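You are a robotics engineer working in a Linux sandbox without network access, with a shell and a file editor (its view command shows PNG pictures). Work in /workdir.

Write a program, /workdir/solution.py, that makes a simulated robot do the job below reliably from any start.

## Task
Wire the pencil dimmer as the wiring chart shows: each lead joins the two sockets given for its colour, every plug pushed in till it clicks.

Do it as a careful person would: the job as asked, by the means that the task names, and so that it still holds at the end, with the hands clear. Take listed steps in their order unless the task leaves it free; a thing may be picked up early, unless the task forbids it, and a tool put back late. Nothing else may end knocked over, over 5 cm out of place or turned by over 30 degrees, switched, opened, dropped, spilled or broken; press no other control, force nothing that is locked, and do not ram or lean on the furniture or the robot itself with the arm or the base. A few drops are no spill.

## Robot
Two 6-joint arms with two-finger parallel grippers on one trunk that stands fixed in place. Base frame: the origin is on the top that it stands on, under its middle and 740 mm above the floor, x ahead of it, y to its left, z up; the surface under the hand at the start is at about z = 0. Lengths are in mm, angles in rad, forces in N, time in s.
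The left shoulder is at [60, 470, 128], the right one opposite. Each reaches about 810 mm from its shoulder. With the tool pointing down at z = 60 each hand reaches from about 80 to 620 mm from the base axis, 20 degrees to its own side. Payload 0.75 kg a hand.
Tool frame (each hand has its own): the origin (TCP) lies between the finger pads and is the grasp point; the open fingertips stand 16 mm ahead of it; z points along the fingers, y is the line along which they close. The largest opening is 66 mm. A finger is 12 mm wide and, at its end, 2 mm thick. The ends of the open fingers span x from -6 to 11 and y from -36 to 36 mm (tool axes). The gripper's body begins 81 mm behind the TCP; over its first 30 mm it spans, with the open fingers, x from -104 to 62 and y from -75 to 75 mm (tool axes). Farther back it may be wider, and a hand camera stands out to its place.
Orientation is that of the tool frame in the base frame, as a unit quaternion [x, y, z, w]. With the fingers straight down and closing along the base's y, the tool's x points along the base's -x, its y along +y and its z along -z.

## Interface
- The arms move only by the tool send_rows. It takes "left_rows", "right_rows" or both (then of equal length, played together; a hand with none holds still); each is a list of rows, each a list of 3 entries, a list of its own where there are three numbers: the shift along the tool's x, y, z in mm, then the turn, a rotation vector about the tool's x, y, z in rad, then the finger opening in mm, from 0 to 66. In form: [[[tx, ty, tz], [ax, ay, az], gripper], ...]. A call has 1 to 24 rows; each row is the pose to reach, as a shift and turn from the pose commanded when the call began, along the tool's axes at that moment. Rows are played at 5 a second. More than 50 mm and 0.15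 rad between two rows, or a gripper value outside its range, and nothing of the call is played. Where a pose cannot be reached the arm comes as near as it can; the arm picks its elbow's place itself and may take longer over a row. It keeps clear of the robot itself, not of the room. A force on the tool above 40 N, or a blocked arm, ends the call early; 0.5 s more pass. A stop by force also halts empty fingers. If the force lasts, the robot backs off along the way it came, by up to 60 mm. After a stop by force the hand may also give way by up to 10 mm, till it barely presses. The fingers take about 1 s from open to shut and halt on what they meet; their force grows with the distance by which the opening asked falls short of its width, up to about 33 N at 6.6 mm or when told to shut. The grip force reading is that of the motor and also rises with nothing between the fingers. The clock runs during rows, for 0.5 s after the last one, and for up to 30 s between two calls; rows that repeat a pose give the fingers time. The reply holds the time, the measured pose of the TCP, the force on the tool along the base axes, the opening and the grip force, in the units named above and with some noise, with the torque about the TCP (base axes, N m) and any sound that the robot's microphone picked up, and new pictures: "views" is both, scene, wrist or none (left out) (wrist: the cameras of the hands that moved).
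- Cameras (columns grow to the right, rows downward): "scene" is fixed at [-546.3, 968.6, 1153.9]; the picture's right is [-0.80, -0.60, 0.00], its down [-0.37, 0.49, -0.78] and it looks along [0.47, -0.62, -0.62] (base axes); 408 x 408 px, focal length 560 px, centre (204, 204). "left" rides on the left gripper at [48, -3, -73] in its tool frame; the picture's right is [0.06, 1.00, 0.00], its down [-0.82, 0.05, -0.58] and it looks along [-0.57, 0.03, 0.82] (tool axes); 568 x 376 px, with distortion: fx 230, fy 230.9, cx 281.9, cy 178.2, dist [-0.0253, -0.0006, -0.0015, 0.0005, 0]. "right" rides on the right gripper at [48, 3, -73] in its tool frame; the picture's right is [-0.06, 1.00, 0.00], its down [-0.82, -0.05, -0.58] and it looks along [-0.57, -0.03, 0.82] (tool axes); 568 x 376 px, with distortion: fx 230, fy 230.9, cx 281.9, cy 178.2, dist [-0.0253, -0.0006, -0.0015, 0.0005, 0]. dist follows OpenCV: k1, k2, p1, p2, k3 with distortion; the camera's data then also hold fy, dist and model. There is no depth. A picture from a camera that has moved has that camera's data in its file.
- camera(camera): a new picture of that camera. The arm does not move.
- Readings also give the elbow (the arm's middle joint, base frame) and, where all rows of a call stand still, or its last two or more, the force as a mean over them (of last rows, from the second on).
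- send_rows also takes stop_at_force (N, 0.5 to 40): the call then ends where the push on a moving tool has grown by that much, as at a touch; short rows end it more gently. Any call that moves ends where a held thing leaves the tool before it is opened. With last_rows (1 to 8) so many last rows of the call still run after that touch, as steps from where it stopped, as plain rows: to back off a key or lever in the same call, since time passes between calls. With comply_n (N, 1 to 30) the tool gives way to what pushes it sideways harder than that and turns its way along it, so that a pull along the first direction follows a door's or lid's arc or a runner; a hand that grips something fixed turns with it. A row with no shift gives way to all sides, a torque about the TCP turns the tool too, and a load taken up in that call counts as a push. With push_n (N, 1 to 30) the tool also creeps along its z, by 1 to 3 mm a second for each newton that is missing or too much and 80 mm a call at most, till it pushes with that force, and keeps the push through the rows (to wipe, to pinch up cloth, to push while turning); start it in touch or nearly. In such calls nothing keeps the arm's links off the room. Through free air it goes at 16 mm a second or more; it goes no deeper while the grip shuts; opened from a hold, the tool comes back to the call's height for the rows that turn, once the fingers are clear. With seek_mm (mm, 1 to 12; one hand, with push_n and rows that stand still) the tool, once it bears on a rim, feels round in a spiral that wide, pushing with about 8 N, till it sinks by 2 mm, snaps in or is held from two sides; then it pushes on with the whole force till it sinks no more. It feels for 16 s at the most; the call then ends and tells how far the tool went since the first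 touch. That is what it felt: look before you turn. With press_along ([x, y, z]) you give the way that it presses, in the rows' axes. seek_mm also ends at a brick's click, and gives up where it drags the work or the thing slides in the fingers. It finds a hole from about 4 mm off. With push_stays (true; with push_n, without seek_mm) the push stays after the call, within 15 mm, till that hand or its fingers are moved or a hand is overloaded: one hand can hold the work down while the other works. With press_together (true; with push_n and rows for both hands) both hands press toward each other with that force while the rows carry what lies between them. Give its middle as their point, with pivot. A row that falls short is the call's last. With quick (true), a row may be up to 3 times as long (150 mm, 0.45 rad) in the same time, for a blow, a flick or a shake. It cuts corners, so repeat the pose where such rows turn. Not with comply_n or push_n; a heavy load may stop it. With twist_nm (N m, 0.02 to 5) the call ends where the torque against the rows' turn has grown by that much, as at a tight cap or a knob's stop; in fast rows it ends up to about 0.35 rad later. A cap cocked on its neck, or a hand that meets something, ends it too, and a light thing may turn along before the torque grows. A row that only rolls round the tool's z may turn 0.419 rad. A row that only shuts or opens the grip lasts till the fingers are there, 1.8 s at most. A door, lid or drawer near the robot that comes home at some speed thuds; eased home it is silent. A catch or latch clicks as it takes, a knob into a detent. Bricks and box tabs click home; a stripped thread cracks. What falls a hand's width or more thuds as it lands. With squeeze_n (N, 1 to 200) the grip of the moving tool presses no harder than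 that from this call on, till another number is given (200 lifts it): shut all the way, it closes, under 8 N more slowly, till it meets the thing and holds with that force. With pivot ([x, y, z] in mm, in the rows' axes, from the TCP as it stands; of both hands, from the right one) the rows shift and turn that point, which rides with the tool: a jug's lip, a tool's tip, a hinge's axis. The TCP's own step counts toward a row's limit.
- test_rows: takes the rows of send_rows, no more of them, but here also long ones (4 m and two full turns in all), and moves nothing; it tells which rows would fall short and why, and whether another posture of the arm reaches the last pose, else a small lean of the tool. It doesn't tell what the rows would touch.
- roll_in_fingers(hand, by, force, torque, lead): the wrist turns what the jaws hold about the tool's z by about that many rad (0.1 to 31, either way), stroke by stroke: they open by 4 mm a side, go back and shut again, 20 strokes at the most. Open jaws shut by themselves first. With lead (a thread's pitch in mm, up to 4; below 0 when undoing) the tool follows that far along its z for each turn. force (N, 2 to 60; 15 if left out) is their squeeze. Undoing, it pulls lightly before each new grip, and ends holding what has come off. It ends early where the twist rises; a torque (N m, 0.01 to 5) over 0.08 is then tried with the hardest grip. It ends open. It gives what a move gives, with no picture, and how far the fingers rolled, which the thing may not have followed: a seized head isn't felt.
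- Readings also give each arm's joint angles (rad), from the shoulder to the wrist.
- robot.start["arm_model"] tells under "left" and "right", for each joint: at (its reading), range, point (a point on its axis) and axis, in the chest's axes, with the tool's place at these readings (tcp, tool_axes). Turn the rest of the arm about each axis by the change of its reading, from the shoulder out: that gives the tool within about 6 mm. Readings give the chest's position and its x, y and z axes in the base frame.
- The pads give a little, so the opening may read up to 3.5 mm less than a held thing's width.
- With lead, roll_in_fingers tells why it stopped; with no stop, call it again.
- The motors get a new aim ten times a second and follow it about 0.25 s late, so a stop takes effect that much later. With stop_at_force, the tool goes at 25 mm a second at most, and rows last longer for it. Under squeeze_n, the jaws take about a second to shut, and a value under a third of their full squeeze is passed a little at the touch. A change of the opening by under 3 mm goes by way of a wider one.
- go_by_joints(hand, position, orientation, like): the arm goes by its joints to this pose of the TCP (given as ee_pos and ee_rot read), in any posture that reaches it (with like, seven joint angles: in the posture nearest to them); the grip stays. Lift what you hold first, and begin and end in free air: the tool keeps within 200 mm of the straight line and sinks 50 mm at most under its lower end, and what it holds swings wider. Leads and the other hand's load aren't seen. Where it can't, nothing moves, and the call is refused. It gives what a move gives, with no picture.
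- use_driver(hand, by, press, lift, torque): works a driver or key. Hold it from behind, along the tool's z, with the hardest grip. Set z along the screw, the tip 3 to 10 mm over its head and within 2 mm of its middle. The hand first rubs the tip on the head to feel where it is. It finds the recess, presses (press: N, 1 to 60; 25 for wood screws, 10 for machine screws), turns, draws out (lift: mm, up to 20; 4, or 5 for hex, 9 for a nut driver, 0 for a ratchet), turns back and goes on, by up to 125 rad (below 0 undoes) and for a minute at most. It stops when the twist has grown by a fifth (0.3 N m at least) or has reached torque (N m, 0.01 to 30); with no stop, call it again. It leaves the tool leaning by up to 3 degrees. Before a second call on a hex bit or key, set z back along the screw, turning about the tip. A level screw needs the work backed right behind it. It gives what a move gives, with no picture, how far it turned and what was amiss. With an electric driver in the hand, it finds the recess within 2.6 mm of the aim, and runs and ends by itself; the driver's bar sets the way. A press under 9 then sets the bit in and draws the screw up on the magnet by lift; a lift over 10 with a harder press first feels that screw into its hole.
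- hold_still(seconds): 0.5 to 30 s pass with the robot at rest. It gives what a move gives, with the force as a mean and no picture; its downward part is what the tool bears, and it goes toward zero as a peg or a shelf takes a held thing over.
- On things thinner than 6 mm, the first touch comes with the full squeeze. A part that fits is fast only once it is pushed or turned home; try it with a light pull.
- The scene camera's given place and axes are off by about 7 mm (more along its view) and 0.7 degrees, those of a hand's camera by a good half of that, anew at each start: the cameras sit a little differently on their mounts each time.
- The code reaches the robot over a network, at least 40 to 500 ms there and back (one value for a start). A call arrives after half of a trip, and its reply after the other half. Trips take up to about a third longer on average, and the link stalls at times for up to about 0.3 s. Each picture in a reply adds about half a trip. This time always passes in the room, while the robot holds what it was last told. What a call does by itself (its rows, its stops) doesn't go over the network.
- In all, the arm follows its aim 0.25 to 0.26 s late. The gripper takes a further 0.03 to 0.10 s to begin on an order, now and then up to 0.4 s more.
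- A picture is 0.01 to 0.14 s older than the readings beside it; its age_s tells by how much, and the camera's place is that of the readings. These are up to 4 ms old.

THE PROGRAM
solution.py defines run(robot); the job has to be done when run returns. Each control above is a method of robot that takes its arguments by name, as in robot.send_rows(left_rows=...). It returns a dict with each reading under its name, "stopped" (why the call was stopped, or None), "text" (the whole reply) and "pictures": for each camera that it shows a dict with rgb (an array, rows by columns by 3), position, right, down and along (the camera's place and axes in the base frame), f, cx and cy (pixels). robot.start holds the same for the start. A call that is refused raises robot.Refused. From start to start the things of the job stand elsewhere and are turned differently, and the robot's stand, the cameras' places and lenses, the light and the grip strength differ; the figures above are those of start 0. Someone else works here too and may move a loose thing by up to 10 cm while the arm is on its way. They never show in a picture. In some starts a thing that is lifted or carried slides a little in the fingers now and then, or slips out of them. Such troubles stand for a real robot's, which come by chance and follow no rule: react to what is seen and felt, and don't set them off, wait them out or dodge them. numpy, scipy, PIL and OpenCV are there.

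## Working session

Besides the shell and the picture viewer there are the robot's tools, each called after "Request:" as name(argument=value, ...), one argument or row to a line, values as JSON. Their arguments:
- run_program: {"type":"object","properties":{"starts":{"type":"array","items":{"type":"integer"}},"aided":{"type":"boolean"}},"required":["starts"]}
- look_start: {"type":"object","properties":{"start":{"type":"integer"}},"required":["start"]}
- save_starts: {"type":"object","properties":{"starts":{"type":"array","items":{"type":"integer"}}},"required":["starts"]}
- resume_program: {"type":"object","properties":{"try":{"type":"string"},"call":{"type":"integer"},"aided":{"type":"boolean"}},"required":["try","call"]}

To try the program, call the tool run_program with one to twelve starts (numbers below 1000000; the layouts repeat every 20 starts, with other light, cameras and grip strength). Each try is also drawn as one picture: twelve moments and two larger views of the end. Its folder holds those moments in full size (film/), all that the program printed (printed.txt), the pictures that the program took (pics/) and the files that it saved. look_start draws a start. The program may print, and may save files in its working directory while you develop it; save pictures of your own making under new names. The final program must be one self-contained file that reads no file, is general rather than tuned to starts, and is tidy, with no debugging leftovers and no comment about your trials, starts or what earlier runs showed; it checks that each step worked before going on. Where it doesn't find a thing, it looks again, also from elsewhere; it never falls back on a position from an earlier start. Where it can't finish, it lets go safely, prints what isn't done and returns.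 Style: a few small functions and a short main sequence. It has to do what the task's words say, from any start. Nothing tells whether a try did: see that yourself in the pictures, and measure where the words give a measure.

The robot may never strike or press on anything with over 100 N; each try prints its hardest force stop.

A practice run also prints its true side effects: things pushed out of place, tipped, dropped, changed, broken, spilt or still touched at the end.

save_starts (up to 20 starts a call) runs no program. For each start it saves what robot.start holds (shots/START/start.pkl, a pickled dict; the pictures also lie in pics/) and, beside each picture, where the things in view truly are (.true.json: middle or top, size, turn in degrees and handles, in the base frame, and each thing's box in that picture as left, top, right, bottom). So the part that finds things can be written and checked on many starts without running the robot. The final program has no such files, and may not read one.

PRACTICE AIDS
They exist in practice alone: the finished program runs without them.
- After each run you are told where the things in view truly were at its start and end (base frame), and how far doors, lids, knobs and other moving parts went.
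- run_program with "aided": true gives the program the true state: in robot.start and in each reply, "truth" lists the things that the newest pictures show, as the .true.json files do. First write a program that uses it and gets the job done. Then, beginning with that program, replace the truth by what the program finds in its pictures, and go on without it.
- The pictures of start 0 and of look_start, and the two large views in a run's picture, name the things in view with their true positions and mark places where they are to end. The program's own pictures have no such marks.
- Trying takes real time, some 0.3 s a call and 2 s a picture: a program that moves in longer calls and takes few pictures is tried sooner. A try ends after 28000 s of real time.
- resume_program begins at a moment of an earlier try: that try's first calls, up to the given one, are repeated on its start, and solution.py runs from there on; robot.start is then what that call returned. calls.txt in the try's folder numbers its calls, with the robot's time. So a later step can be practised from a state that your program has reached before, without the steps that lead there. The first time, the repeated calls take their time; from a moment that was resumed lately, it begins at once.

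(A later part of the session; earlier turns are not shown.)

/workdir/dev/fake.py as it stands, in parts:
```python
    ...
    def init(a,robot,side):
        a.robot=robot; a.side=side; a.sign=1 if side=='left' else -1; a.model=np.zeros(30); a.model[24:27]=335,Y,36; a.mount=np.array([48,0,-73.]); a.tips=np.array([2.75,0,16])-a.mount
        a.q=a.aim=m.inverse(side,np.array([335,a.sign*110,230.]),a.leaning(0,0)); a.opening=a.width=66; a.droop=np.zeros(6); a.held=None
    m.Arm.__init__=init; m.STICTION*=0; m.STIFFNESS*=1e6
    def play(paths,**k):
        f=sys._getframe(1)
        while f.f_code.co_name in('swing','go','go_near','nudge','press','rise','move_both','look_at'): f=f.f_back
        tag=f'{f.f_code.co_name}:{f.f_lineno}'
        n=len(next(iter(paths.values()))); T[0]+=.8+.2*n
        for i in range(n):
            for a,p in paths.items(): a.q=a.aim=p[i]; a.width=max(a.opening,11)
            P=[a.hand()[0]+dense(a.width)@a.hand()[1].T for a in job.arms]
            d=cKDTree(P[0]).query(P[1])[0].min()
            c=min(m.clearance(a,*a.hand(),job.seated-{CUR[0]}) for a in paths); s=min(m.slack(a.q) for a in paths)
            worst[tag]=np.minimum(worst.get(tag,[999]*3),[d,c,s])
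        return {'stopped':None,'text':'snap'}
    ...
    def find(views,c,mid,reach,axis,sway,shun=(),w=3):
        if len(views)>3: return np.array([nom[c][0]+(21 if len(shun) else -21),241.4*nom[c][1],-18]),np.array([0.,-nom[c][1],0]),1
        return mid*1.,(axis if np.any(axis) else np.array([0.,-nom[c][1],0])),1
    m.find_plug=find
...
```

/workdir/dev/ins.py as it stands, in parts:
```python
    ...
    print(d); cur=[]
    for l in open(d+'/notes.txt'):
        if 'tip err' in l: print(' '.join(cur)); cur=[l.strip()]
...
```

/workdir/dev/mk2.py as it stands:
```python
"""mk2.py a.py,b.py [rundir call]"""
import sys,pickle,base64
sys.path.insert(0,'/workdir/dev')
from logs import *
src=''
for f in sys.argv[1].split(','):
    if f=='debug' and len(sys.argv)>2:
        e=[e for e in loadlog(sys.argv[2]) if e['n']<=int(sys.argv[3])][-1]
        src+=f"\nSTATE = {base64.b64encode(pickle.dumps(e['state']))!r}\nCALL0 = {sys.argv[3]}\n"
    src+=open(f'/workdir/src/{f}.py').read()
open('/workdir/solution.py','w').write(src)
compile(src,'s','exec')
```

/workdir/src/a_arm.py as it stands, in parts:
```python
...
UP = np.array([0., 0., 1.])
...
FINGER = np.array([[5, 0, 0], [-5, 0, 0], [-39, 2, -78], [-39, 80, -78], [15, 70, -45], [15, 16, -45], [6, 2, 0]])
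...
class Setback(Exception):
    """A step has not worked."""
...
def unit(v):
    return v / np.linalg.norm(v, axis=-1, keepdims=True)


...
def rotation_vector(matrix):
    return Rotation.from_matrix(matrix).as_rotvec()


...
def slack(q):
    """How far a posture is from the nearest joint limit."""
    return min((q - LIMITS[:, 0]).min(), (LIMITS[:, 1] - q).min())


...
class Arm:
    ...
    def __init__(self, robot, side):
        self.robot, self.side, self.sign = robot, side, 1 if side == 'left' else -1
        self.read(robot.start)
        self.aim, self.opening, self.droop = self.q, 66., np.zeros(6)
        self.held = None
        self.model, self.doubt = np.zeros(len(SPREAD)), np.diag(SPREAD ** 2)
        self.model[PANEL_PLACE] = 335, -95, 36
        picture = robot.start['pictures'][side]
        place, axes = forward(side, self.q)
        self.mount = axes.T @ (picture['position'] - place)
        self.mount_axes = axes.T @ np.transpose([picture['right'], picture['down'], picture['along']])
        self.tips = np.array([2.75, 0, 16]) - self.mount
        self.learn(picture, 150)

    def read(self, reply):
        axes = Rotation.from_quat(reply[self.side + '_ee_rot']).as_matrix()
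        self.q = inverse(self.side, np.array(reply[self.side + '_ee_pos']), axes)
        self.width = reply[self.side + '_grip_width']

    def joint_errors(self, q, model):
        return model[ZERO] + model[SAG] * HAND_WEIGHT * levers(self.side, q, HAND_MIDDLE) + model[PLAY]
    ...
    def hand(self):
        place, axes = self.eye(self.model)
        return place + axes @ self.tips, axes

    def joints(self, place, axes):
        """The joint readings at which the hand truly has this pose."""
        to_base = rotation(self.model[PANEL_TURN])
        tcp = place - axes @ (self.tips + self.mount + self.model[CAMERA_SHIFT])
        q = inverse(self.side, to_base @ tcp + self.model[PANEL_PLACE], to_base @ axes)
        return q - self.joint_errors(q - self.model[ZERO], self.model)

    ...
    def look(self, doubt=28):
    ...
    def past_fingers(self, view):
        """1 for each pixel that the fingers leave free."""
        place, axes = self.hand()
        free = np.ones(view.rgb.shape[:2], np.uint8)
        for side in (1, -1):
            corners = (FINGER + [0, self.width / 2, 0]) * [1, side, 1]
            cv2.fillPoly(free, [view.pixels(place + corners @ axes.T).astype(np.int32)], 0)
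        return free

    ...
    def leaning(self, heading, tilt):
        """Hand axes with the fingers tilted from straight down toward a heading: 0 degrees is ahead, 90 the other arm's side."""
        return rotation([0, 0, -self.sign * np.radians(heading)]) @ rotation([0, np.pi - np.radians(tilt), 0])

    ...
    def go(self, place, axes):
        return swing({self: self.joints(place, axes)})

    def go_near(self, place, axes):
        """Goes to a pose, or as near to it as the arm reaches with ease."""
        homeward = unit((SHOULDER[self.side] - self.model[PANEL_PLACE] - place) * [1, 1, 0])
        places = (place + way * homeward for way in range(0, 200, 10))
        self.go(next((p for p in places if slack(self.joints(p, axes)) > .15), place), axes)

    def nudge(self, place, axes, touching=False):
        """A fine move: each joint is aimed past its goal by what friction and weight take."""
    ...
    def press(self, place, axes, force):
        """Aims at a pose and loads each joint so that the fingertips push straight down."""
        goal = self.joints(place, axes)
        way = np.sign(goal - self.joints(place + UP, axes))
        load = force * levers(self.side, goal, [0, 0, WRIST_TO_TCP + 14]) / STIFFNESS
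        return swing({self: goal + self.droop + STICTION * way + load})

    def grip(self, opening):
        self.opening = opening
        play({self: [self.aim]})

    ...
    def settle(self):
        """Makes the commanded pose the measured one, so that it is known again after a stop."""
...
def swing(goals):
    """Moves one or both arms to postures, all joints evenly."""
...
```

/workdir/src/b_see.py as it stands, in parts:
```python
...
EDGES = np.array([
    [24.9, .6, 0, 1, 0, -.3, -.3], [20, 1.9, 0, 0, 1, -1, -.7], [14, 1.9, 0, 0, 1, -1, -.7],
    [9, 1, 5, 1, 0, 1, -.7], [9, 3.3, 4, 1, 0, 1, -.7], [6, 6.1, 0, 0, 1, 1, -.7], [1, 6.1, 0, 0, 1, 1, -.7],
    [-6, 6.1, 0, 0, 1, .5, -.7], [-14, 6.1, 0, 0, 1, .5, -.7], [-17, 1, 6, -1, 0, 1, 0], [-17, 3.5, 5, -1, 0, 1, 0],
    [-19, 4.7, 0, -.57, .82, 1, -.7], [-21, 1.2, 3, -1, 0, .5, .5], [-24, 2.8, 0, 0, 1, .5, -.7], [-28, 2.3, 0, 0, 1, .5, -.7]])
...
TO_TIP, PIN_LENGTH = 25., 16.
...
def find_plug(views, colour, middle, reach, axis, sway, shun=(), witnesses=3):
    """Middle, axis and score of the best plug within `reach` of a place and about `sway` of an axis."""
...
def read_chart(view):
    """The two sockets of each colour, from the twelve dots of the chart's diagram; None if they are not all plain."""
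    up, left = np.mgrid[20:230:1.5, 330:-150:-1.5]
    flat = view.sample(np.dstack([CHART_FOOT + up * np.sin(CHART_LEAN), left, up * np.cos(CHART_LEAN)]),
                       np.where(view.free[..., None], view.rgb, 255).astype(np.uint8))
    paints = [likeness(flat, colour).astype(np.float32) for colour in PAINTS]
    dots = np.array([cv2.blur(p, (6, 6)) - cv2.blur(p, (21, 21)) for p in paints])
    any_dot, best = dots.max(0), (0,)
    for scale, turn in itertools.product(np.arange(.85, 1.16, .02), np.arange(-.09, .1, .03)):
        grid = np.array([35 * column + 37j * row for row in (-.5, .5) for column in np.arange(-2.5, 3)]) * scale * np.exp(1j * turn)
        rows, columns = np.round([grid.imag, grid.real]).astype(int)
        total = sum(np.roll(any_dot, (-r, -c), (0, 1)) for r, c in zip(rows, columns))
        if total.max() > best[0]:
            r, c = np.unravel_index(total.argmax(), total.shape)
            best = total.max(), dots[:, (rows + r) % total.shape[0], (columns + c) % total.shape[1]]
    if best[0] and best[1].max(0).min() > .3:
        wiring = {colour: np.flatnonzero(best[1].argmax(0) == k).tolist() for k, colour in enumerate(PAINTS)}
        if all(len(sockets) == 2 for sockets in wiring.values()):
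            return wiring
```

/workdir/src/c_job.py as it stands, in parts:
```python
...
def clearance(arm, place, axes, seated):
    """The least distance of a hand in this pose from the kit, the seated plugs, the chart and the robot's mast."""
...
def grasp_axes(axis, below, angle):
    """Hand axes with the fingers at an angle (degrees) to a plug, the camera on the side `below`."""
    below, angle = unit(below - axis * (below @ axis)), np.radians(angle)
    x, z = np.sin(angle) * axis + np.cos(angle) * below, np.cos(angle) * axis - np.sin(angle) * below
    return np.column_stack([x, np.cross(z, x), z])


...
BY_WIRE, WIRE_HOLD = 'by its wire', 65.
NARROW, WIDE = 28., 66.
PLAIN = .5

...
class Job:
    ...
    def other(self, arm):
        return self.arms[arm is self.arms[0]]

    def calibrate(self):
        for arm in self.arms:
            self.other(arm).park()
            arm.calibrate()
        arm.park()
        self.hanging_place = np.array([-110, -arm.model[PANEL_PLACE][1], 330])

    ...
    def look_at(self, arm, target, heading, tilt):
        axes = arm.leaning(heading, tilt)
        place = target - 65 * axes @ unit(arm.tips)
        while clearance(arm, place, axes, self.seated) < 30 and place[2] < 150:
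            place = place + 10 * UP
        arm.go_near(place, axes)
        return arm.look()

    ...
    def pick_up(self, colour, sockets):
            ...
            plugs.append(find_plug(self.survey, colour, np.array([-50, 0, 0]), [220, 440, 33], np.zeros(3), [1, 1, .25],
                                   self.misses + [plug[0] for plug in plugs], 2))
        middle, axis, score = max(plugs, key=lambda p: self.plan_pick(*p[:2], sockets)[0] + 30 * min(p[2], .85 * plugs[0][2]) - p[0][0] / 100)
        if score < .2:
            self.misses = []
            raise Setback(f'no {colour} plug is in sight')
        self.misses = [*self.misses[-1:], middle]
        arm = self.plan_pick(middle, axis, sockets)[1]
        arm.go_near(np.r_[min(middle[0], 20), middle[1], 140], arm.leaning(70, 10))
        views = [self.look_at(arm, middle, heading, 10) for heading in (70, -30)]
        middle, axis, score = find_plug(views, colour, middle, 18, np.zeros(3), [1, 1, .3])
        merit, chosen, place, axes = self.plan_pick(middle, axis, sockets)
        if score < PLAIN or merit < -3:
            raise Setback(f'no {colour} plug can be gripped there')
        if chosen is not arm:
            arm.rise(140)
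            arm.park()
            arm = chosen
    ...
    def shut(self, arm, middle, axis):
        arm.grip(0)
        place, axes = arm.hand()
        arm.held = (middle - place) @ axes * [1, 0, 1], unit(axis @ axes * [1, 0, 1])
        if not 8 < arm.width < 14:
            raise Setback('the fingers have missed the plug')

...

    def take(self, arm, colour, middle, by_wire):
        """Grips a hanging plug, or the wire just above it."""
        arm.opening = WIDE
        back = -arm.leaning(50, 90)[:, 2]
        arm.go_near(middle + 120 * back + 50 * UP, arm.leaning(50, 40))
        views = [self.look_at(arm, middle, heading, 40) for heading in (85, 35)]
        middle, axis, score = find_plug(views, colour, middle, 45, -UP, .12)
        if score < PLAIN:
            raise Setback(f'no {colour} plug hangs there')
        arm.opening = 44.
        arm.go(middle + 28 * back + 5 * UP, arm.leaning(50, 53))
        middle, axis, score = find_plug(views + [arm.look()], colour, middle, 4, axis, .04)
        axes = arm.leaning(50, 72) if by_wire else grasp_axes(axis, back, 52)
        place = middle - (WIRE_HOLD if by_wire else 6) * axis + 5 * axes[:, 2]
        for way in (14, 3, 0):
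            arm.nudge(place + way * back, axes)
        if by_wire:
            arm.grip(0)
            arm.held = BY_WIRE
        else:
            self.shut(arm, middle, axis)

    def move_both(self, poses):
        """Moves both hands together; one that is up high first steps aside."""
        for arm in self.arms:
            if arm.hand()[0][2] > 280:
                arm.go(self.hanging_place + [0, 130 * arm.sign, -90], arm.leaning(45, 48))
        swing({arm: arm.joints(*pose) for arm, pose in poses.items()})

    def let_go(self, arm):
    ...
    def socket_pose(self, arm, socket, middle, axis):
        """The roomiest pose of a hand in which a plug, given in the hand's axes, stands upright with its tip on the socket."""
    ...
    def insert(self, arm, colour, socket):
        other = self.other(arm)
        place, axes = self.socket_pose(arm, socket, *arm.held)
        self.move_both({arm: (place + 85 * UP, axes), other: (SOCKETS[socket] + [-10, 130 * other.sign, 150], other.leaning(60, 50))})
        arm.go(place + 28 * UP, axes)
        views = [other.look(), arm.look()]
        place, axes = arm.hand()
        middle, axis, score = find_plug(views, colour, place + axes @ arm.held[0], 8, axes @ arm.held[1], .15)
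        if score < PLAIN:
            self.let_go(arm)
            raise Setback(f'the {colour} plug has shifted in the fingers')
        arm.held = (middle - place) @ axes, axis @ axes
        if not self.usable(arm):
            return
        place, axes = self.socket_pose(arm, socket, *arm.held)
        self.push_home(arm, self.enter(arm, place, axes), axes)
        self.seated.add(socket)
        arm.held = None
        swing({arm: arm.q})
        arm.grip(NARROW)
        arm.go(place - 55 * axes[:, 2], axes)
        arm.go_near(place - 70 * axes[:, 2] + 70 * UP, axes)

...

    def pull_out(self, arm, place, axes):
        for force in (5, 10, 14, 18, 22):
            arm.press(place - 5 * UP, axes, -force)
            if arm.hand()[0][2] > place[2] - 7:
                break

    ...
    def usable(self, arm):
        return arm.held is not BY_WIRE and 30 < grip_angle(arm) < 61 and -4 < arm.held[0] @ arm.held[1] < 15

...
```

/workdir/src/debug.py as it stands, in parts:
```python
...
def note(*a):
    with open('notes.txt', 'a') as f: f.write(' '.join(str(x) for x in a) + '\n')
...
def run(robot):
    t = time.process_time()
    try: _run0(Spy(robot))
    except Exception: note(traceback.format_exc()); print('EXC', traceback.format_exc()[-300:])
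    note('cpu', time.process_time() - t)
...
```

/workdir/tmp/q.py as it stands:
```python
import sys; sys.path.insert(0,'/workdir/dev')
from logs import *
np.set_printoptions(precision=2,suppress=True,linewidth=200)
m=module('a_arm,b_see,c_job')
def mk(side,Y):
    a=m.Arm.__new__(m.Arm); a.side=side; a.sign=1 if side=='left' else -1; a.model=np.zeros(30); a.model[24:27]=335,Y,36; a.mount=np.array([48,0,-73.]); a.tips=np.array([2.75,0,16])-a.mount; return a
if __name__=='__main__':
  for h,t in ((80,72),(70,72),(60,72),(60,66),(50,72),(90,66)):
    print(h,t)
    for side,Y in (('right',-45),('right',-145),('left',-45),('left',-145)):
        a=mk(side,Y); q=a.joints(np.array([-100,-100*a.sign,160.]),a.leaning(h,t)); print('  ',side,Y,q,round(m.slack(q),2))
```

View /workdir/tmp/v.png

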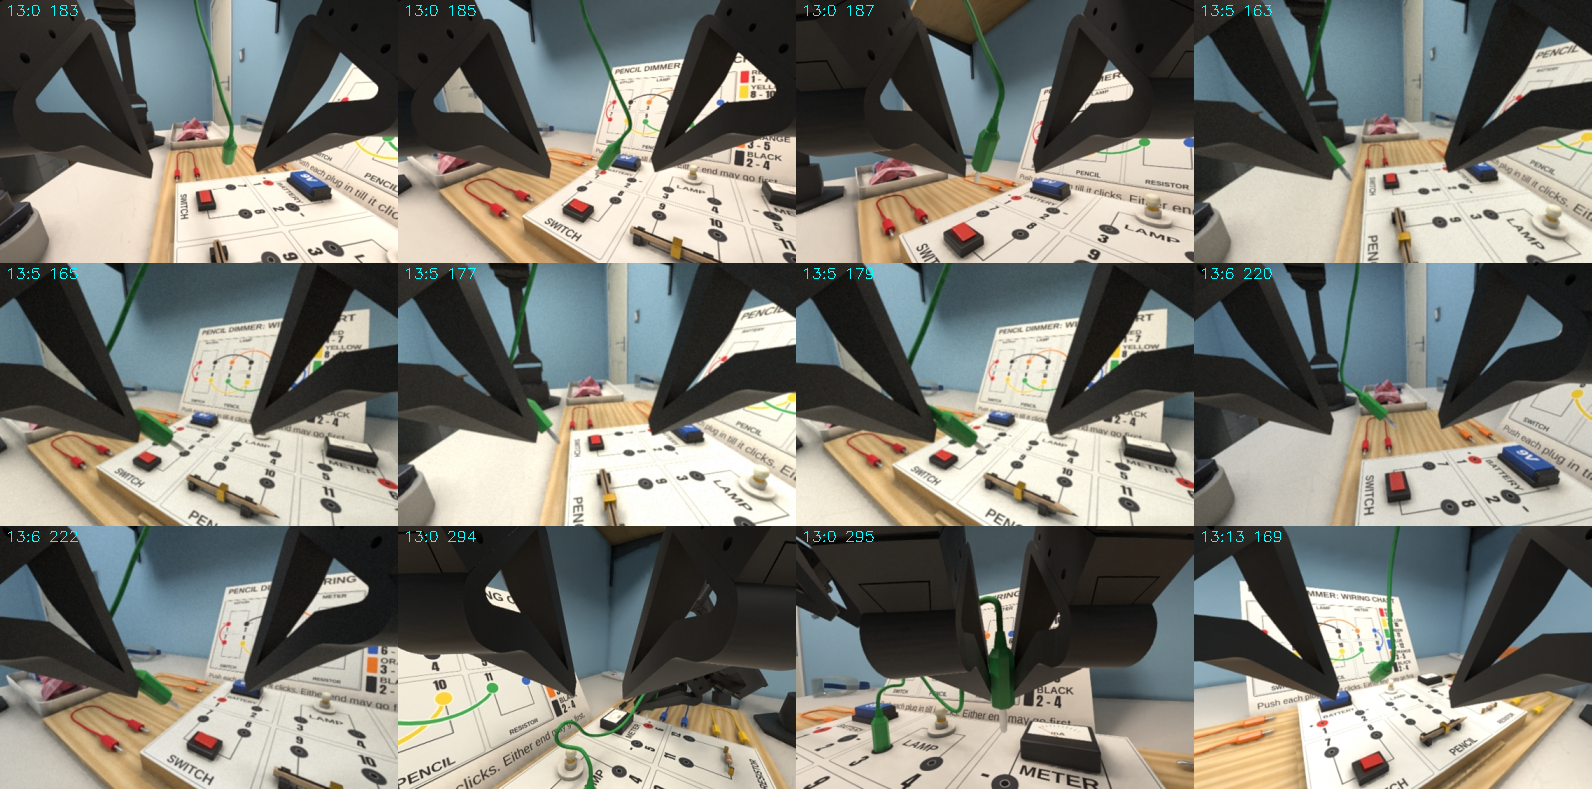

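```bash
cd /workdir; python3 - <<'E'
s=open('src/a_arm.py').read()
s=s.replace("""        self.read(robot.start)
        self.aim, self.opening, self.droop = self.q, 66., np.zeros(6)
        self.held = None
""","""        self.held, self.clicked = None, False
        self.read(robot.start)
        self.aim, self.opening, self.droop = self.q, 66., np.zeros(6)
""")
s=s.replace("""        self.width = reply[self.side + '_grip_width']
""","""        self.width = reply[self.side + '_grip_width']
        self.clicked |= 'snap' in reply.get('text', '')
""")
s=s.replace("""        for side in (1, -1):
            corners = (FINGER + [0, self.width / 2, 0])""","""        for side in (1, -1):
            corners = (FINGER + [0, max(self.width / 2, 7), 0])""")
open('src/a_arm.py','w').write(s)

s=open('src/b_see.py').read()
s=s.replace("for row in (-.5, .5) for column","for row in (.5, -.5) for column")
open('src/b_see.py','w').write(s)

s=open('src/c_job.py').read()
s=s.replace("place = target - 65 * axes @ unit(arm.tips)","place = target - 85 * axes[:, 2]")
s=s.replace("views = [self.look_at(arm, middle, heading, 10) for heading in (70, -30)]","views = [self.look_at(arm, middle, heading, 20) for heading in (80, -20)]")
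s=s.replace("arm.leaning(70, 10))","arm.leaning(80, 20))")
a=s.index("    def take("); b=s.index("    def move_both")
s=s[:a]+'''    def sight(self, arm, colour, guess):
        """Middle and axis of a hanging plug, once it has been seen at the same place twice."""
        arm.opening = WIDE
        arm.go_near(guess - 130 * arm.leaning(50, 62)[:, 2], arm.leaning(50, 42))
        views, last = [self.look_at(arm, guess, 35, 42)], None
        for heading in (85, 40, 95, 30, 75, 35):
            views.append(self.look_at(arm, guess if last is None else last, heading, 42))
            middle, axis, score = find_plug(views[-2:], colour, guess + 10 * UP, [70, 70, 45], -UP, .4)
            if score > PLAIN and last is not None and np.linalg.norm(middle - last) < 4:
                return views[-2:], middle, axis
            last = middle if score > PLAIN / 2 else None
        raise Setback(f'no {colour} plug hangs there')

    def take(self, arm, colour, guess, by_wire):
        """Grips a hanging plug, or the wire just above it."""
        views, middle, axis = self.sight(arm, colour, guess)

        def merit(axes):
            ease = min(slack(arm.joints(middle - way * axes[:, 2], axes)) for way in (0, 40))
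            turn = np.linalg.norm(rotation_vector(axes.T @ arm.leaning(50, 52)))
            return min(clearance(arm, middle, axes, self.seated), 60 * ease, 15) - 10 * turn

        axes = max((grasp_axes(axis, -arm.leaning(heading, 90)[:, 2], 52) for heading in range(-40, 141, 10)), key=merit)
        back = np.cross(axis, axes[:, 1])
        arm.opening = 44.
        arm.go(middle + 30 * back - 5 * axis, axes)
        middle, axis, score = find_plug(views + [arm.look()], colour, middle, 4, axis, .05)
        axes = arm.leaning(50, 72) if by_wire else grasp_axes(axis, back, 52)
        place = middle - (WIRE_HOLD if by_wire else 6) * axis + 5 * axes[:, 2]
        for way in (14, 3, 0):
            arm.nudge(place + way * back, axes)
        if by_wire:
            arm.grip(0)
            arm.held = BY_WIRE
        else:
            self.shut(arm, middle, axis)

'''+s[b:]
a=s.index("        views = [other.look(), arm.look()]"); b=s.index("    def pull_out")
s=s[:a]+'''        view = arm.look()
        place, axes = arm.hand()
        middle, axis, score = find_plug([view], colour, place + axes @ arm.held[0], 10, axes @ arm.held[1], .05)
        if score < PLAIN:
            self.let_go(arm)
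            raise Setback(f'the {colour} plug has shifted in the fingers')
        arm.held = (middle - place) @ axes, axis @ axes
        if not self.usable(arm):
            return
        place, axes = self.socket_pose(arm, socket, *arm.held)
        arm.clicked = False
        self.push_home(arm, self.enter(arm, place, axes), axes)
        self.seated.add(socket)
        arm.held = None
        swing({arm: arm.q})
        arm.grip(NARROW)
        arm.go(place - 55 * axes[:, 2], axes)
        arm.go_near(place - 70 * axes[:, 2] + 70 * UP, axes)

    def enter(self, arm, place, axes):
        """Feels for the hole with light touches, each where it is then most likely, and returns the place at which the pin went in."""
        forth, aside = np.mgrid[-6:6.1:.5, -4:4.1:.5].reshape(2, -1, 1)
        spots = place + forth * np.cross(axes[:, 1], UP) + aside * axes[:, 1]
        odds = 1 / (5 + forth ** 2 + 2.5 * aside ** 2).ravel()
        for _ in range(8):
            spot = spots[odds.argmax()]
            for height in (16, 10, 6, 3):
                arm.nudge(spot + height * UP, axes, touching=height == 16)
            for depth, force in ((2, 0), (6, 2), (9, 3)):
                arm.press(spot - depth * UP, axes, force)
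            reached = arm.hand()[0]
            if reached[2] < place[2] - 4:
                return np.r_[reached[:2], place[2]]
            odds *= np.clip(np.linalg.norm((spots - reached)[:, :2], axis=1) / 2, .5, 1) ** 3
        raise Setback('the pin does not find the hole')

    def push_home(self, arm, place, axes):
        """Pushes until the plug clicks. A plug that jams half way is let go for a moment, so that it can straighten."""
        for forces in ((5, 9, 12, 15), (9, 13, 17), (9, 13, 17, 21)):
            for force in forces:
                arm.press(place - PIN_LENGTH * UP, axes, force)
                if arm.clicked:
                    return
            if arm.hand()[0][2] > place[2] - 9:
                break
            swing({arm: arm.q})
            arm.grip(18)
            arm.grip(0)
            place = np.r_[arm.hand()[0][:2], place[2]]
        self.pull_out(arm, place, axes)
        raise Setback('the plug does not click')

'''+s[b:]
s=s.replace("""        for arm in self.arms:
            arm.settle()
            if arm.held""","""        for arm in self.arms:
            if arm.held""")
s=s.replace("PLAIN = .5","PLAIN = .5")
open('src/c_job.py','w').write(s)
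E
python3 - <<'E'
import sys; sys.path.insert(0,'/workdir/tmp')
from q import *
a=mk('left',-95); R=a.leaning(0,52); print(np.cross(-m.UP,R[:,1]), np.cross(R[:,1],m.UP))
E
for p in .01 .03; do python3 dev/ev.py 13:0,13:5,13:6,13:13 insert "V=V[1:]; a[3]=.05; a[1]=10; m.PRIOR=$p" | tail -4; done
```

```text
[1. 0. 0.] [1. 0. 0.]
13:13 [151, 152] green 1.22 [ 2.2  0.2  0.3 -3.3  0.9  0.8  0.6] tilt 6 prior [ 0.5 -0.   5.1  2.8] old 0.47
13:13 [219, 220] green 1.21 [ 2.7 -0.4  1.  -4.4 -0.8  0.8 -0.7] tilt 1 prior [ 0.   1.3 -0.6 -0.2] old 0.50
13:13 [242, 243] green 1.17 [ 0.3  0.1  0.2  1.7 -0.6  1.1 -0.1] tilt 4 prior [3.3 0.7 3.2 4.7] old 0.37
median [ 1.6  0.   0.9 -3.7  0.4  0.1  0.3] mad [1.2 0.3 0.2 2.3 0.8 1.  0.6]
13:13 [151, 152] green 1.22 [ 2.3  0.2  0.4 -3.6  0.9  0.7  0.6] tilt 6 prior [ 0.5 -0.   5.1  2.8] old 0.47
13:13 [219, 220] green 1.19 [ 2.3 -0.4  0.6 -0.3 -0.5  2.2 -0.6] tilt 1 prior [ 0.   1.3 -0.6 -0.2] old 0.50
13:13 [242, 243] green 1.17 [ 0.2  0.2  0.1  2.9 -0.8  1.4 -0.2] tilt 4 prior [3.3 0.7 3.2 4.7] old 0.37
median [ 1.3  0.   0.7 -1.4  0.4  1.   0.3] mad [1.1 0.3 0.3 3.  0.7 1.4 0.6]
```

```bash
cd /workdir; for r in 8.6 9.3 9.6; do for t in 24.9 25.3; do echo $r $t $(python3 dev/ev.py 13:0,13:5,13:6,13:13 insert "V=V[1:]; a[3]=.05; a[1]=10; m.EDGES[[3,4,18,19],0]=$r; m.EDGES[[0,15],0]=$t" | tail -1); done; done; for w in 5.8 6.0; do echo w $w $(python3 dev/ev.py 13:0,13:5,13:6,13:13 insert "V=V[1:]; a[3]=.05; a[1]=10; m.EDGES[5:9,1]=$w; m.EDGES[20:24,1]=-$w" | tail -1); done;  for w in -16.6 -17.4; do echo sh $w $(python3 dev/ev.py 13:0,13:5,13:6,13:13 insert "V=V[1:]; a[3]=.05; a[1]=10; m.EDGES[[9,10,24,25],0]=$w" | tail -1); done
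```

```text
8.6 24.9 median [ 0.7 0. 0.8 -3.2 0.3 -0.5 0.3] mad [1. 0.3 0.2 1.4 0.8 1.1 0.6]
8.6 25.3 median [ 0.4 0. 0.8 -2. 0.3 -0.2 0.3] mad [0.7 0.3 0.3 2.1 0.8 1.1 0.6]
9.3 24.9 median [ 2.5 -0. 0.8 -5.1 0.2 0.7 0.2] mad [1.3 0.3 0.3 2.3 0.9 1.8 0.5]
9.3 25.3 median [ 2.3 -0. 0.8 -3.9 0.2 0.7 0.2] mad [1.4 0.3 0.3 2.3 0.9 1.1 0.6]
9.6 24.9 median [ 2.6 -0. 0.8 -3.3 0.2 2.1 0.2] mad [0.8 0.3 0.4 4.8 0.9 1.7 0.6]
9.6 25.3 median [ 3. -0. 0.8 -3.5 0.1 1.5 0.1] mad [1.2 0.3 0.3 2.6 0.8 1.6 0.5]
w 5.8 median [ 1.4 -0.1 0.7 -4.1 0.2 -0.2 0.1] mad [1. 0.3 0.3 2.2 1. 1.2 0.6]
w 6.0 median [ 1.5 0. 0.8 -4. 0.1 -0.1 0.2] mad [1.3 0.3 0.2 1.8 0.8 1.2 0.5]
sh -16.6 median [ 1.2 0. 0.8 -5.1 0.4 -0.9 0.3] mad [1.1 0.3 0.2 2.5 0.6 1. 0.6]
sh -17.4 median [ 1.9 -0. 0.9 -3.6 0.2 0.8 0.2] mad [1.3 0.3 0.3 3.3 0.9 1.8 0.5]
```

```bash
cd /workdir; sed -i 's/\[24.9, .6/[25.4, .6/; s/\[9, 1, 5/[8.6, 1, 5/; s/\[9, 3.3, 4/[8.6, 3.3, 4/; s/\[-17, 1, 6/[-17.2, 1, 6/; s/\[-17, 3.5, 5/[-17.2, 3.5, 5/' src/b_see.py; sed -i "s/print('EXC', traceback.format_exc()\[-300:\])/print('EXC', traceback.format_exc()[-60:])/" src/debug.py; cat >> src/debug.py <<'E'
def print(*a): note('PRINT', *a)
E
python3 dev/mk2.py a_arm,b_see,c_job,debug; sed -i 's/a.droop=np.zeros(6); a.held=None/a.droop=np.zeros(6); a.held=None/; s/a.width=max(a.opening,11)/a.width=max(a.opening,11); a.clicked=True/' dev/fake.py; python3 dev/fake.py
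```

```text
orange a pose is out of reach
Traceback (most recent call last):
  File "m", line 798, in wire
  File "m", line 774, in step
  File "m", line 643, in take
  File "m", line 296, in nudge
  File "m", line 345, in swing
m.Setback: a pose is out of reach
```

```bash
cd /workdir; sed -i 's/back = np.cross(axis, axes\[:, 1\])/back = np.cross(axes[:, 1], axis)/' src/c_job.py; python3 dev/mk2.py a_arm,b_see,c_job,debug; sed -i 's/return mid\*1.,/return mid-(10*m.UP if np.size(reach)==3 else 0),/' dev/fake.py; python3 dev/fake.py
```

```text
-45 time 580.1999999999995 {3: (30, 16), 5: (30, 15), 2: (40, 15), 4: (30, 16), 9: (0, 14), 11: (25, 15), 8: (30, 14), 10: (0, 14), 12: (10, 14), 6: (60, 15), 7: (75, 16), 1: (65, 15)}
   pick_up:586 [463.2    8.96   0.32]
   grip:310 [13.43  8.96  0.29]
   sight:616 [25.63 55.01  0.65]
   sight:617 [22.03 42.05  0.72]
   sight:619 [23.04 53.48  0.72]
   take:638 [32.24 54.83  0.38]
   take:643 [22.25 50.62  0.31]
   present:610 [36.88 79.61  0.37]
-95 time 584.5999999999996 {3: (30, 16), 5: (30, 15), 2: (40, 15), 4: (30, 16), 9: (0, 14), 11: (25, 15), 8: (30, 14), 10: (0, 14), 12: (10, 14), 6: (60, 15), 7: (80, 16), 1: (70, 13)}
   pick_up:586 [416.94   8.96   0.32]
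   grip:310 [13.43  8.96  0.26]
   sight:616 [25.06 52.11  0.58]
   sight:617 [22.03 32.26  0.63]
   sight:619 [23.04 35.48  0.69]
   take:638 [32.24 47.36  0.35]
   take:643 [22.25 51.02  0.26]
   present:610 [36.88 79.13  0.36]
-145 time 589.7999999999995 {3: (30, 16), 5: (25, 12), 2: (40, 15), 4: (25, 13), 9: (85, 13), 11: (25, 15), 8: (30, 14), 10: (0, 14), 12: (10, 14), 6: (60, 15), 7: (45, 13), 1: (75, 12)}
   pick_up:586 [371.65   8.96   0.36]
   grip:310 [13.43  8.96  0.25]
   sight:616 [27.16 24.88  0.54]
   sight:617 [22.03 15.98  0.57]
   sight:619 [23.04 35.48  0.62]
   take:638 [32.24 45.19  0.33]
   take:643 [22.25 51.02  0.25]
   present:610 [36.88 80.62  0.39]
```

Request:
run_program(
  starts=[0,5,6,13,2,7],
  aided=true,
)

```text
start 0: the program ran to its end; ended at 387 s after 303 calls; force stops 0; side effects: none; picture: runs/014_start0/film.png
truly, at the start (base frame, mm): red patch lead middle [237.0, 240.0, 15.0]; red banana plug middle [216.0, 146.0, 18.0], turned 178.0 degrees; red banana plug middle [258.0, 146.0, 18.0], turned 178.0 degrees; yellow patch lead middle [237.0, -430.0, 15.0]; yellow banana plug middle [216.0, -336.0, 18.0], turned 178.0 degrees; yellow banana plug middle [258.0, -336.0, 18.0], turned 178.0 degrees; green patch lead middle [335.0, 240.0, 15.0]; green banana plug middle [314.0, 146.0, 18.0], turned 178.0 degrees; green banana plug middle [356.0, 146.0, 18.0], turned 178.0 degrees; blue patch lead middle [335.0, -430.0, 15.0]; blue banana plug middle [314.0, -336.0, 18.0], turned 178.0 degrees; blue banana plug middle [356.0, -336.0, 18.0], turned 178.0 degrees; orange patch lead middle [433.0, 240.0, 15.0]; orange banana plug middle [412.0, 146.0, 18.0], turned 178.0 degrees; orange banana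 plug middle [454.0, 146.0, 18.0], turned 178.0 degrees; black patch lead middle [433.0, -430.0, 15.0]
truly, at the end (base frame, mm): red patch lead middle [237.0, 240.0, 15.0]; red banana plug middle [216.0, 146.0, 18.0], turned 177.0 degrees; red banana plug middle [258.0, 146.0, 18.0], turned 177.0 degrees; yellow patch lead middle [237.0, -430.0, 15.0]; yellow banana plug middle [216.0, -337.0, 18.0], turned 178.0 degrees; yellow banana plug middle [258.0, -337.0, 18.0], turned 178.0 degrees; green patch lead middle [335.0, 240.0, 15.0]; green banana plug middle [314.0, 146.0, 18.0], turned 177.0 degrees; green banana plug middle [356.0, 146.0, 18.0], turned 177.0 degrees; blue patch lead middle [335.0, -430.0, 15.0]; blue banana plug middle [314.0, -337.0, 18.0], turned 178.0 degrees; blue banana plug middle [356.0, -337.0, 18.0], turned 179.0 degrees; orange patch lead middle [404.0, -121.0, 66.0]; orange banana plug middle [367.0, -65.0, 46.0], turned 149.0 degrees; orange banana plug middle [367.0, -185.0, 46.0], turned -7.0 degrees; black patch lead middle [433.0, -430.0, 15.0]

start 5: the program ran to its end; ended at 416 s after 376 calls; force stops 0; side effects: none; picture: runs/014_start5/film.png
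truly, at the start (base frame, mm): red patch lead middle [237.0, 290.0, 15.0]; red banana plug middle [216.0, 196.0, 18.0], turned 178.0 degrees; red banana plug middle [258.0, 196.0, 18.0], turned 178.0 degrees; yellow patch lead middle [237.0, -380.0, 15.0]; yellow banana plug middle [216.0, -286.0, 18.0], turned 178.0 degrees; yellow banana plug middle [258.0, -286.0, 18.0], turned 178.0 degrees; green patch lead middle [335.0, 290.0, 15.0]; green banana plug middle [314.0, 196.0, 18.0], turned 178.0 degrees; green banana plug middle [356.0, 196.0, 18.0], turned 178.0 degrees; blue patch lead middle [335.0, -380.0, 15.0]; blue banana plug middle [314.0, -286.0, 18.0], turned 178.0 degrees; blue banana plug middle [356.0, -286.0, 18.0], turned 178.0 degrees; orange patch lead middle [433.0, 290.0, 15.0]; orange banana plug middle [412.0, 196.0, 18.0], turned 178.0 degrees; orange banana plug middle [454.0, 196.0, 18.0], turned 178.0 degrees; black patch lead middle [433.0, -380.0, 15.0]
truly, at the end (base frame, mm): red patch lead middle [237.0, 290.0, 15.0]; red banana plug middle [216.0, 196.0, 18.0], turned 176.0 degrees; red banana plug middle [258.0, 196.0, 18.0], turned 176.0 degrees; yellow patch lead middle [237.0, -380.0, 15.0]; yellow banana plug middle [216.0, -287.0, 18.0], turned 179.0 degrees; yellow banana plug middle [258.0, -287.0, 18.0], turned 179.0 degrees; green patch lead middle [335.0, 290.0, 15.0]; green banana plug middle [314.0, 196.0, 18.0], turned 176.0 degrees; green banana plug middle [356.0, 196.0, 18.0], turned 176.0 degrees; blue patch lead middle [335.0, -380.0, 15.0]; blue banana plug middle [314.0, -287.0, 18.0], turned 179.0 degrees; blue banana plug middle [356.0, -287.0, 18.0], turned 180.0 degrees; orange patch lead middle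 [357.0, -93.0, 65.0]; orange banana plug middle [367.0, -15.0, 46.0], turned 13.0 degrees; orange banana plug middle [367.0, -135.0, 46.0], turned -14.0 degrees; black patch lead middle [433.0, -380.0, 15.0]

start 6: the program ran to its end; ended at 517 s after 344 calls; force stops 1, the hardest at 41 N; side effects: none; picture: runs/014_start6/film.png
truly, at the start (base frame, mm): red patch lead middle [237.0, 190.0, 15.0]; red banana plug middle [216.0, 96.0, 18.0], turned 178.0 degrees; red banana plug middle [258.0, 96.0, 18.0], turned 178.0 degrees; yellow patch lead middle [237.0, -480.0, 15.0]; yellow banana plug middle [216.0, -386.0, 18.0], turned 178.0 degrees; yellow banana plug middle [258.0, -386.0, 18.0], turned 178.0 degrees; green patch lead middle [335.0, 190.0, 15.0]; green banana plug middle [314.0, 96.0, 18.0], turned 178.0 degrees; green banana plug middle [356.0, 96.0, 18.0], turned 178.0 degrees; blue patch lead middle [335.0, -480.0, 15.0]; blue banana plug middle [314.0, -386.0, 18.0], turned 178.0 degrees; blue banana plug middle [356.0, -386.0, 18.0], turned 178.0 degrees; orange patch lead middle [433.0, 190.0, 15.0]; orange banana plug middle [412.0, 96.0, 18.0], turned 178.0 degrees; orange banana plug middle [454.0, 96.0, 18.0], turned 178.0 degrees; black patch lead middle [433.0, -480.0, 15.0]
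truly, at the end (base frame, mm): red patch lead middle [237.0, 190.0, 15.0]; red banana plug middle [216.0, 97.0, 18.0], turned 178.0 degrees; red banana plug middle [258.0, 96.0, 18.0], turned 178.0 degrees; yellow patch lead middle [237.0, -480.0, 15.0]; yellow banana plug middle [216.0, -386.0, 18.0], turned 178.0 degrees; yellow banana plug middle [258.0, -386.0, 18.0], turned 178.0 degrees; green patch lead middle [335.0, 190.0, 15.0]; green banana plug middle [314.0, 96.0, 18.0], turned 179.0 degrees; green banana plug middle [356.0, 96.0, 18.0], turned 179.0 degrees; blue patch lead middle [335.0, -480.0, 15.0]; blue banana plug middle [314.0, -386.0, 18.0], turned 178.0 degrees; blue banana plug middle [356.0, -386.0, 18.0], turned 178.0 degrees; orange patch lead middle [330.0, -174.0, 63.0]; orange banana plug middle [367.0, -115.0, 46.0], turned 62.0 degrees; orange banana plug middle [367.0, -235.0, 46.0], turned -25.0 degrees; black patch lead middle [433.0, -480.0, 15.0]

start 13: the program ran to its end; ended at 662 s after 534 calls; force stops 0; side effects: yellow patch b is still touched; picture: runs/014_start13/film.png
truly, at the start (base frame, mm): red patch lead middle [237.0, 240.0, 15.0]; red banana plug middle [216.0, 146.0, 18.0], turned 178.0 degrees; red banana plug middle [258.0, 146.0, 18.0], turned 178.0 degrees; yellow patch lead middle [237.0, -430.0, 15.0]; yellow banana plug middle [216.0, -336.0, 18.0], turned 178.0 degrees; yellow banana plug middle [258.0, -336.0, 18.0], turned 178.0 degrees; green patch lead middle [335.0, 240.0, 15.0]; green banana plug middle [314.0, 146.0, 18.0], turned 178.0 degrees; green banana plug middle [356.0, 146.0, 18.0], turned 178.0 degrees; blue patch lead middle [335.0, -430.0, 15.0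]; blue banana plug middle [314.0, -336.0, 18.0], turned 178.0 degrees; blue banana plug middle [356.0, -336.0, 18.0], turned 178.0 degrees; orange patch lead middle [433.0, 240.0, 15.0]; orange banana plug middle [412.0, 146.0, 18.0], turned 178.0 degrees; orange banana plug middle [454.0, 146.0, 18.0], turned 178.0 degrees; black patch lead middle [433.0, -430.0, 15.0]
truly, at the end (base frame, mm): red patch lead middle [237.0, 240.0, 15.0]; red banana plug middle [216.0, 146.0, 18.0], turned 178.0 degrees; red banana plug middle [258.0, 146.0, 18.0], turned 178.0 degrees; yellow patch lead middle [236.0, -429.0, 16.0]; yellow banana plug middle [216.0, -337.0, 18.0], turned 175.0 degrees; yellow banana plug middle [253.0, -336.0, 18.0], turned 0.0 degrees; green patch lead middle [301.0, -141.0, 64.0]; green banana plug middle [302.0, -65.0, 46.0], turned 88.0 degrees; green banana plug middle [303.0, -185.0, 46.0], turned -9.0 degrees; blue patch lead middle [335.0, -430.0, 15.0]; blue banana plug middle [314.0, -337.0, 18.0], turned 178.0 degrees; blue banana plug middle [356.0, -337.0, 18.0], turned 179.0 degrees; orange patch lead middle [403.0, -120.0, 65.0]; orange banana plug middle [366.0, -65.0, 46.0], turned 149.0 degrees; orange banana plug middle [367.0, -185.0, 46.0], turned -5.0 degrees; black patch lead middle [402.0, -74.0, 68.0]

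start 2: the program ran to its end; ended at 436 s after 314 calls; force stops 1, the hardest at 40 N; side effects: none; picture: runs/014_start2/film.png
truly, at the start (base frame, mm): red patch lead middle [237.0, 240.0, 15.0]; red banana plug middle [216.0, 147.0, 18.0], turned 178.0 degrees; red banana plug middle [258.0, 147.0, 18.0], turned 178.0 degrees; yellow patch lead middle [237.0, -429.0, 15.0]; yellow banana plug middle [216.0, -336.0, 18.0], turned 178.0 degrees; yellow banana plug middle [258.0, -336.0, 18.0], turned 178.0 degrees; green patch lead middle [335.0, 240.0, 15.0]; green banana plug middle [314.0, 147.0, 18.0], turned 178.0 degrees; green banana plug middle [356.0, 147.0, 18.0], turned 178.0 degrees; blue patch lead middle [335.0, -430.0, 15.0]; blue banana plug middle [314.0, -336.0, 18.0], turned 178.0 degrees; blue banana plug middle [356.0, -336.0, 18.0], turned 178.0 degrees; orange patch lead middle [433.0, 240.0, 15.0]; orange banana plug middle [412.0, 147.0, 18.0], turned 178.0 degrees; orange banana plug middle [454.0, 147.0, 18.0], turned 178.0 degrees; black patch lead middle [433.0, -429.0, 15.0]
truly, at the end (base frame, mm): red patch lead middle [237.0, 240.0, 15.0]; red banana plug middle [216.0, 147.0, 18.0], turned 178.0 degrees; red banana plug middle [258.0, 147.0, 18.0], turned 178.0 degrees; yellow patch lead middle [237.0, -429.0, 15.0]; yellow banana plug middle [216.0, -336.0, 18.0], turned 177.0 degrees; yellow banana plug middle [258.0, -336.0, 18.0], turned 177.0 degrees; green banana plug middle [314.0, 147.0, 18.0], turned 178.0 degrees; green banana plug middle [356.0, 147.0, 18.0], turned 178.0 degrees; blue patch lead middle [335.0, -430.0, 15.0]; blue banana plug middle [314.0, -336.0, 18.0],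 turned 177.0 degrees; blue banana plug middle [356.0, -336.0, 18.0], turned 177.0 degrees; orange patch lead middle [404.0, -122.0, 66.0]; orange banana plug middle [367.0, -65.0, 46.0], turned 149.0 degrees; orange banana plug middle [367.0, -185.0, 47.0], turned -11.0 degrees; black patch lead middle [433.0, -429.0, 15.0]; black banana plug middle [412.0, -336.0, 18.0], turned 177.0 degrees

start 7: the program ran to its end; ended at 685 s after 563 calls; force stops 0; side effects: none; picture: runs/014_start7/film.png
truly, at the start (base frame, mm): red patch lead middle [229.0, 235.0, 15.0]; red banana plug middle [208.0, 142.0, 18.0], turned 178.0 degrees; red banana plug middle [250.0, 142.0, 18.0], turned 178.0 degrees; yellow patch lead middle [229.0, -434.0, 15.0]; yellow banana plug middle [208.0, -341.0, 18.0], turned 178.0 degrees; yellow banana plug middle [250.0, -341.0, 18.0], turned 178.0 degrees; green patch lead middle [327.0, 235.0, 15.0]; green banana plug middle [306.0, 142.0, 18.0], turned 178.0 degrees; green banana plug middle [348.0, 142.0, 18.0], turned 178.0 degrees; blue patch lead middle [327.0, -434.0, 15.0]; blue banana plug middle [306.0, -341.0, 18.0], turned 178.0 degrees; blue banana plug middle [348.0, -341.0, 18.0], turned 178.0 degrees; orange patch lead middle [425.0, 235.0, 15.0]; orange banana plug middle [404.0, 142.0, 18.0], turned 178.0 degrees; orange banana plug middle [446.0, 142.0, 18.0], turned 178.0 degrees; black patch lead middle [425.0, -434.0, 15.0]
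truly, at the end (base frame, mm): red patch lead middle [229.0, 235.0, 15.0]; red banana plug middle [208.0, 142.0, 18.0], turned 178.0 degrees; red banana plug middle [250.0, 142.0, 18.0], turned 178.0 degrees; yellow patch lead middle [229.0, -434.0, 15.0]; yellow banana plug middle [208.0, -341.0, 18.0], turned 178.0 degrees; yellow banana plug middle [250.0, -341.0, 18.0], turned 178.0 degrees; green patch lead middle [297.0, -143.0, 65.0]; green banana plug middle [295.0, -70.0, 46.0], turned 91.0 degrees; blue patch lead middle [327.0, -434.0, 15.0]; blue banana plug middle [306.0, -341.0, 18.0], turned 178.0 degrees; blue banana plug middle [348.0, -341.0, 18.0], turned 178.0 degrees; orange patch lead middle [396.0, -125.0, 66.0]; orange banana plug middle [359.0, -70.0, 46.0], turned 150.0 degrees; orange banana plug middle [359.0, -190.0, 46.0], turned -12.0 degrees; black patch lead middle [387.0, -67.0, 104.0]; black banana plug middle [359.0, -10.0, 46.0], turned 174.0 degrees
```

```bash
cd /workdir; cat > dev/sum.py <<'E'
"""sum.py RUN[:START] [from-to] : compact story"""
import sys,glob,re
run,_,st=sys.argv[1].partition(':')
for d in sorted(glob.glob(f'/workdir/runs/{int(run):03d}_start{st or "*"}')):
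    out=[]; col=None; ne=npush=0; n=0
    for l in open(d+'/notes.txt'):
        w=l.split()
        if not w: continue
        if w[0].isdigit(): n=w[0]
        if w[0]=='STEP':
            if w[1]!=col: col=w[1]; out.append(f'\n  {col}:')
            out.append(f'|{n}'); ne=npush=0
        elif w[0]=='FIND': out.append(re.search(r'\] \w+ (-?\d\.\d\d)',l)[1].replace('0.','.'))
        elif w[0]=='SETBACK': out.append('**'+' '.join(w[1:])[:46]+'**')
        elif w[0]=='CHART': out.append('chart '+('none' if w[1]=='None' else 'ok' if l.count("'red': [0, 6], 'orange': [2, 4], 'yellow': [7, 9], 'green': [8, 10], 'blue': [5, 11], 'black': [1, 3]") else 'WRONG'))
        elif w[0] in('PRINT','cpu','CHECK') and (w[0]!='PRINT' or w[1]!=col): out.append('\n  '+l.strip()[:200])
        elif 'enter.press' in l: ne+=1
        elif 'push_home.press' in l: npush+=1
        if 'heard' in l: out.append(f'e{ne//3}p{npush} '*('snap' in l)+l[l.index('heard')+7:].strip()[:30].upper())
    print(d.split('/')[-1],' '.join(out))
E
python3 dev/sum.py 14
```

```text
014_start0 chart ok 
  orange: |26 .64 .63 .72 .91 |65 .88 .90 .95 |83 1.28 e1p2 SNAP |100 1.11 e1p2 SNAP 
  black: |118 .68 .65 .61 **no black plug can be gripped there** |128 .63 .58 .62 **no black plug can be gripped there** |164 .64 .63 .61 **no black plug can be gripped there** |200 .58 .63 .62 **no black plug can be gripped there** |236 .62 .62 .61 **no black plug can be gripped there** |272 .64 .62 .51 **no black plug can be gripped there** 
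  PRINT EXC       ^^^^^^^^^^^^^^^^^^^^^^^^^^^^^^ 
  cpu 38.925813569
014_start13 chart none chart ok 
  orange: |29 .64 .64 .74 .88 |68 .89 .93 .98 |86 1.19 e1p4 SNAP |105 1.14 e1p1 SNAP 
  black: |122 .67 .64 .86 1.05 |135 .92 .96 1.04 |153 1.30 e2p2 SNAP |177 1.21 e1p2 SNAP 
  green: |195 .76 .71 .87 .96 |208 .85 .90 .96 |226 1.09 **the plug does not click** |264 .39 .74 .70 .80 |282 1.16 e1p2 SNAP |300 1.10 e1p3 SNAP 
  yellow: |319 .72 .70 .82 .94 **the fingers have missed the plug** |363 .68 .71 .81 .90 **the fingers have missed the plug** |407 .68 .71 .81 .91 **the fingers have missed the plug** |451 .69 .71 .81 .91 **the fingers have missed the plug** |495 .69 .69 .83 .87 **the fingers have missed the plug** 
  PRINT EXC       ^^^^^^^^^^^^^^^^^^^^^^^^^^^^^^ 
  cpu 53.717581754
014_start2 chart none chart ok 
  orange: |29 .66 .66 .74 .92 |68 .78 .80 .84 |86 1.28 e1p2 SNAP |103 1.05 e1p2 SNAP 
  black: |121 .70 .60 .62 **no black plug can be gripped there** |131 .64 .64 .64 **no black plug can be gripped there** |167 .62 .56 .60 **no black plug can be gripped there** |203 .60 .61 .59 **no black plug can be gripped there** |239 .62 .62 .58 **no black plug can be gripped there** |275 .62 .56 .55 .63 **the fingers have missed the plug** 
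  PRINT EXC       ^^^^^^^^^^^^^^^^^^^^^^^^^^^^^^ 
  cpu 38.028436505
014_start5 chart ok 
  orange: |26 .64 .62 .76 .92 |65 .71 .74 .81 |83 1.17 **the pin does not find the hole** |144 1.27 |147 |151 1.05 .96 .96 |166 1.17 e1p2 SNAP |183 1.13 e1p2 SNAP 
  black: |201 .63 .64 .64 **no black plug can be gripped there** |237 .64 .63 .62 **no black plug can be gripped there** |273 .61 .65 .61 **no black plug can be gripped there** |309 .63 .62 .62 **no black plug can be gripped there** |345 .63 .67 .61 **no black plug can be gripped there** 
  PRINT EXC       ^^^^^^^^^^^^^^^^^^^^^^^^^^^^^^ 
  cpu 37.692253564000005
014_start6 chart none chart ok 
  orange: |29 .63 .63 .75 .89 |68 .85 .84 .87 |86 1.31 e1p2 SNAP |103 1.12 **stopped in row 11 (right hand): the force on t** |110 .55 |113 |115 |129 POP .55 .54 .60 |146 THUD STOPPED IN ROW 12 (LEFT H THUD STOPPED IN ROW 12 (LEFT H **stopped in row 12 (left hand): the held thing ** |151 .63 .92 .88 .93 |169 1.30 e1p4 SNAP |188 1.16 e1p1 SNAP 
  black: |205 .65 .62 .63 **no black plug can be gripped there** |241 .63 .62 .63 **no black plug can be gripped there** |277 .63 .61 .63 **no black plug can be gripped there** |313 .63 .63 .64 **no black plug can be gripped there** 
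  PRINT EXC       ^^^^^^^^^^^^^^^^^^^^^^^^^^^^^^ 
  cpu 34.05873742
014_start7 chart none chart ok 
  orange: |29 .60 .60 .69 .79 |68 .92 .94 .98 |86 1.22 e1p2 SNAP |103 1.11 e2p2 SNAP 
  black: |128 .71 .62 .39 **no black plug can be gripped there** |138 .65 .65 .63 **no black plug can be gripped there** |174 .66 .64 .87 .91 |213 .75 .78 .81 |231 |236 .50 .72 .37 .47 .46 .53 **no black plug hangs there** |255 .57 .50 .49 .44 .25 .33 **no black plug hangs there** |274 .40 .57 .75 .87 |291 .63 |295 |299 .88 .84 .93 |314 1.29 e1p1 SNAP |330 1.40 e1p2 SNAP 
  green: |348 .73 .70 .83 .87 |387 .85 .96 1.01 |405 1.15 **the pin does not find the hole** |467 1.13 |470 |474 .76 .71 .77 |489 1.04 e1p2 SNAP |507 1.09 e1p1 SNAP 
  yellow: |524 .71 .69 .82 .93 **the fingers have missed the plug** 
  PRINT EXC       ^^^^^^^^^^^^^^^^^^^^^^^^^^^^^^ 
  cpu 49.592193643
```

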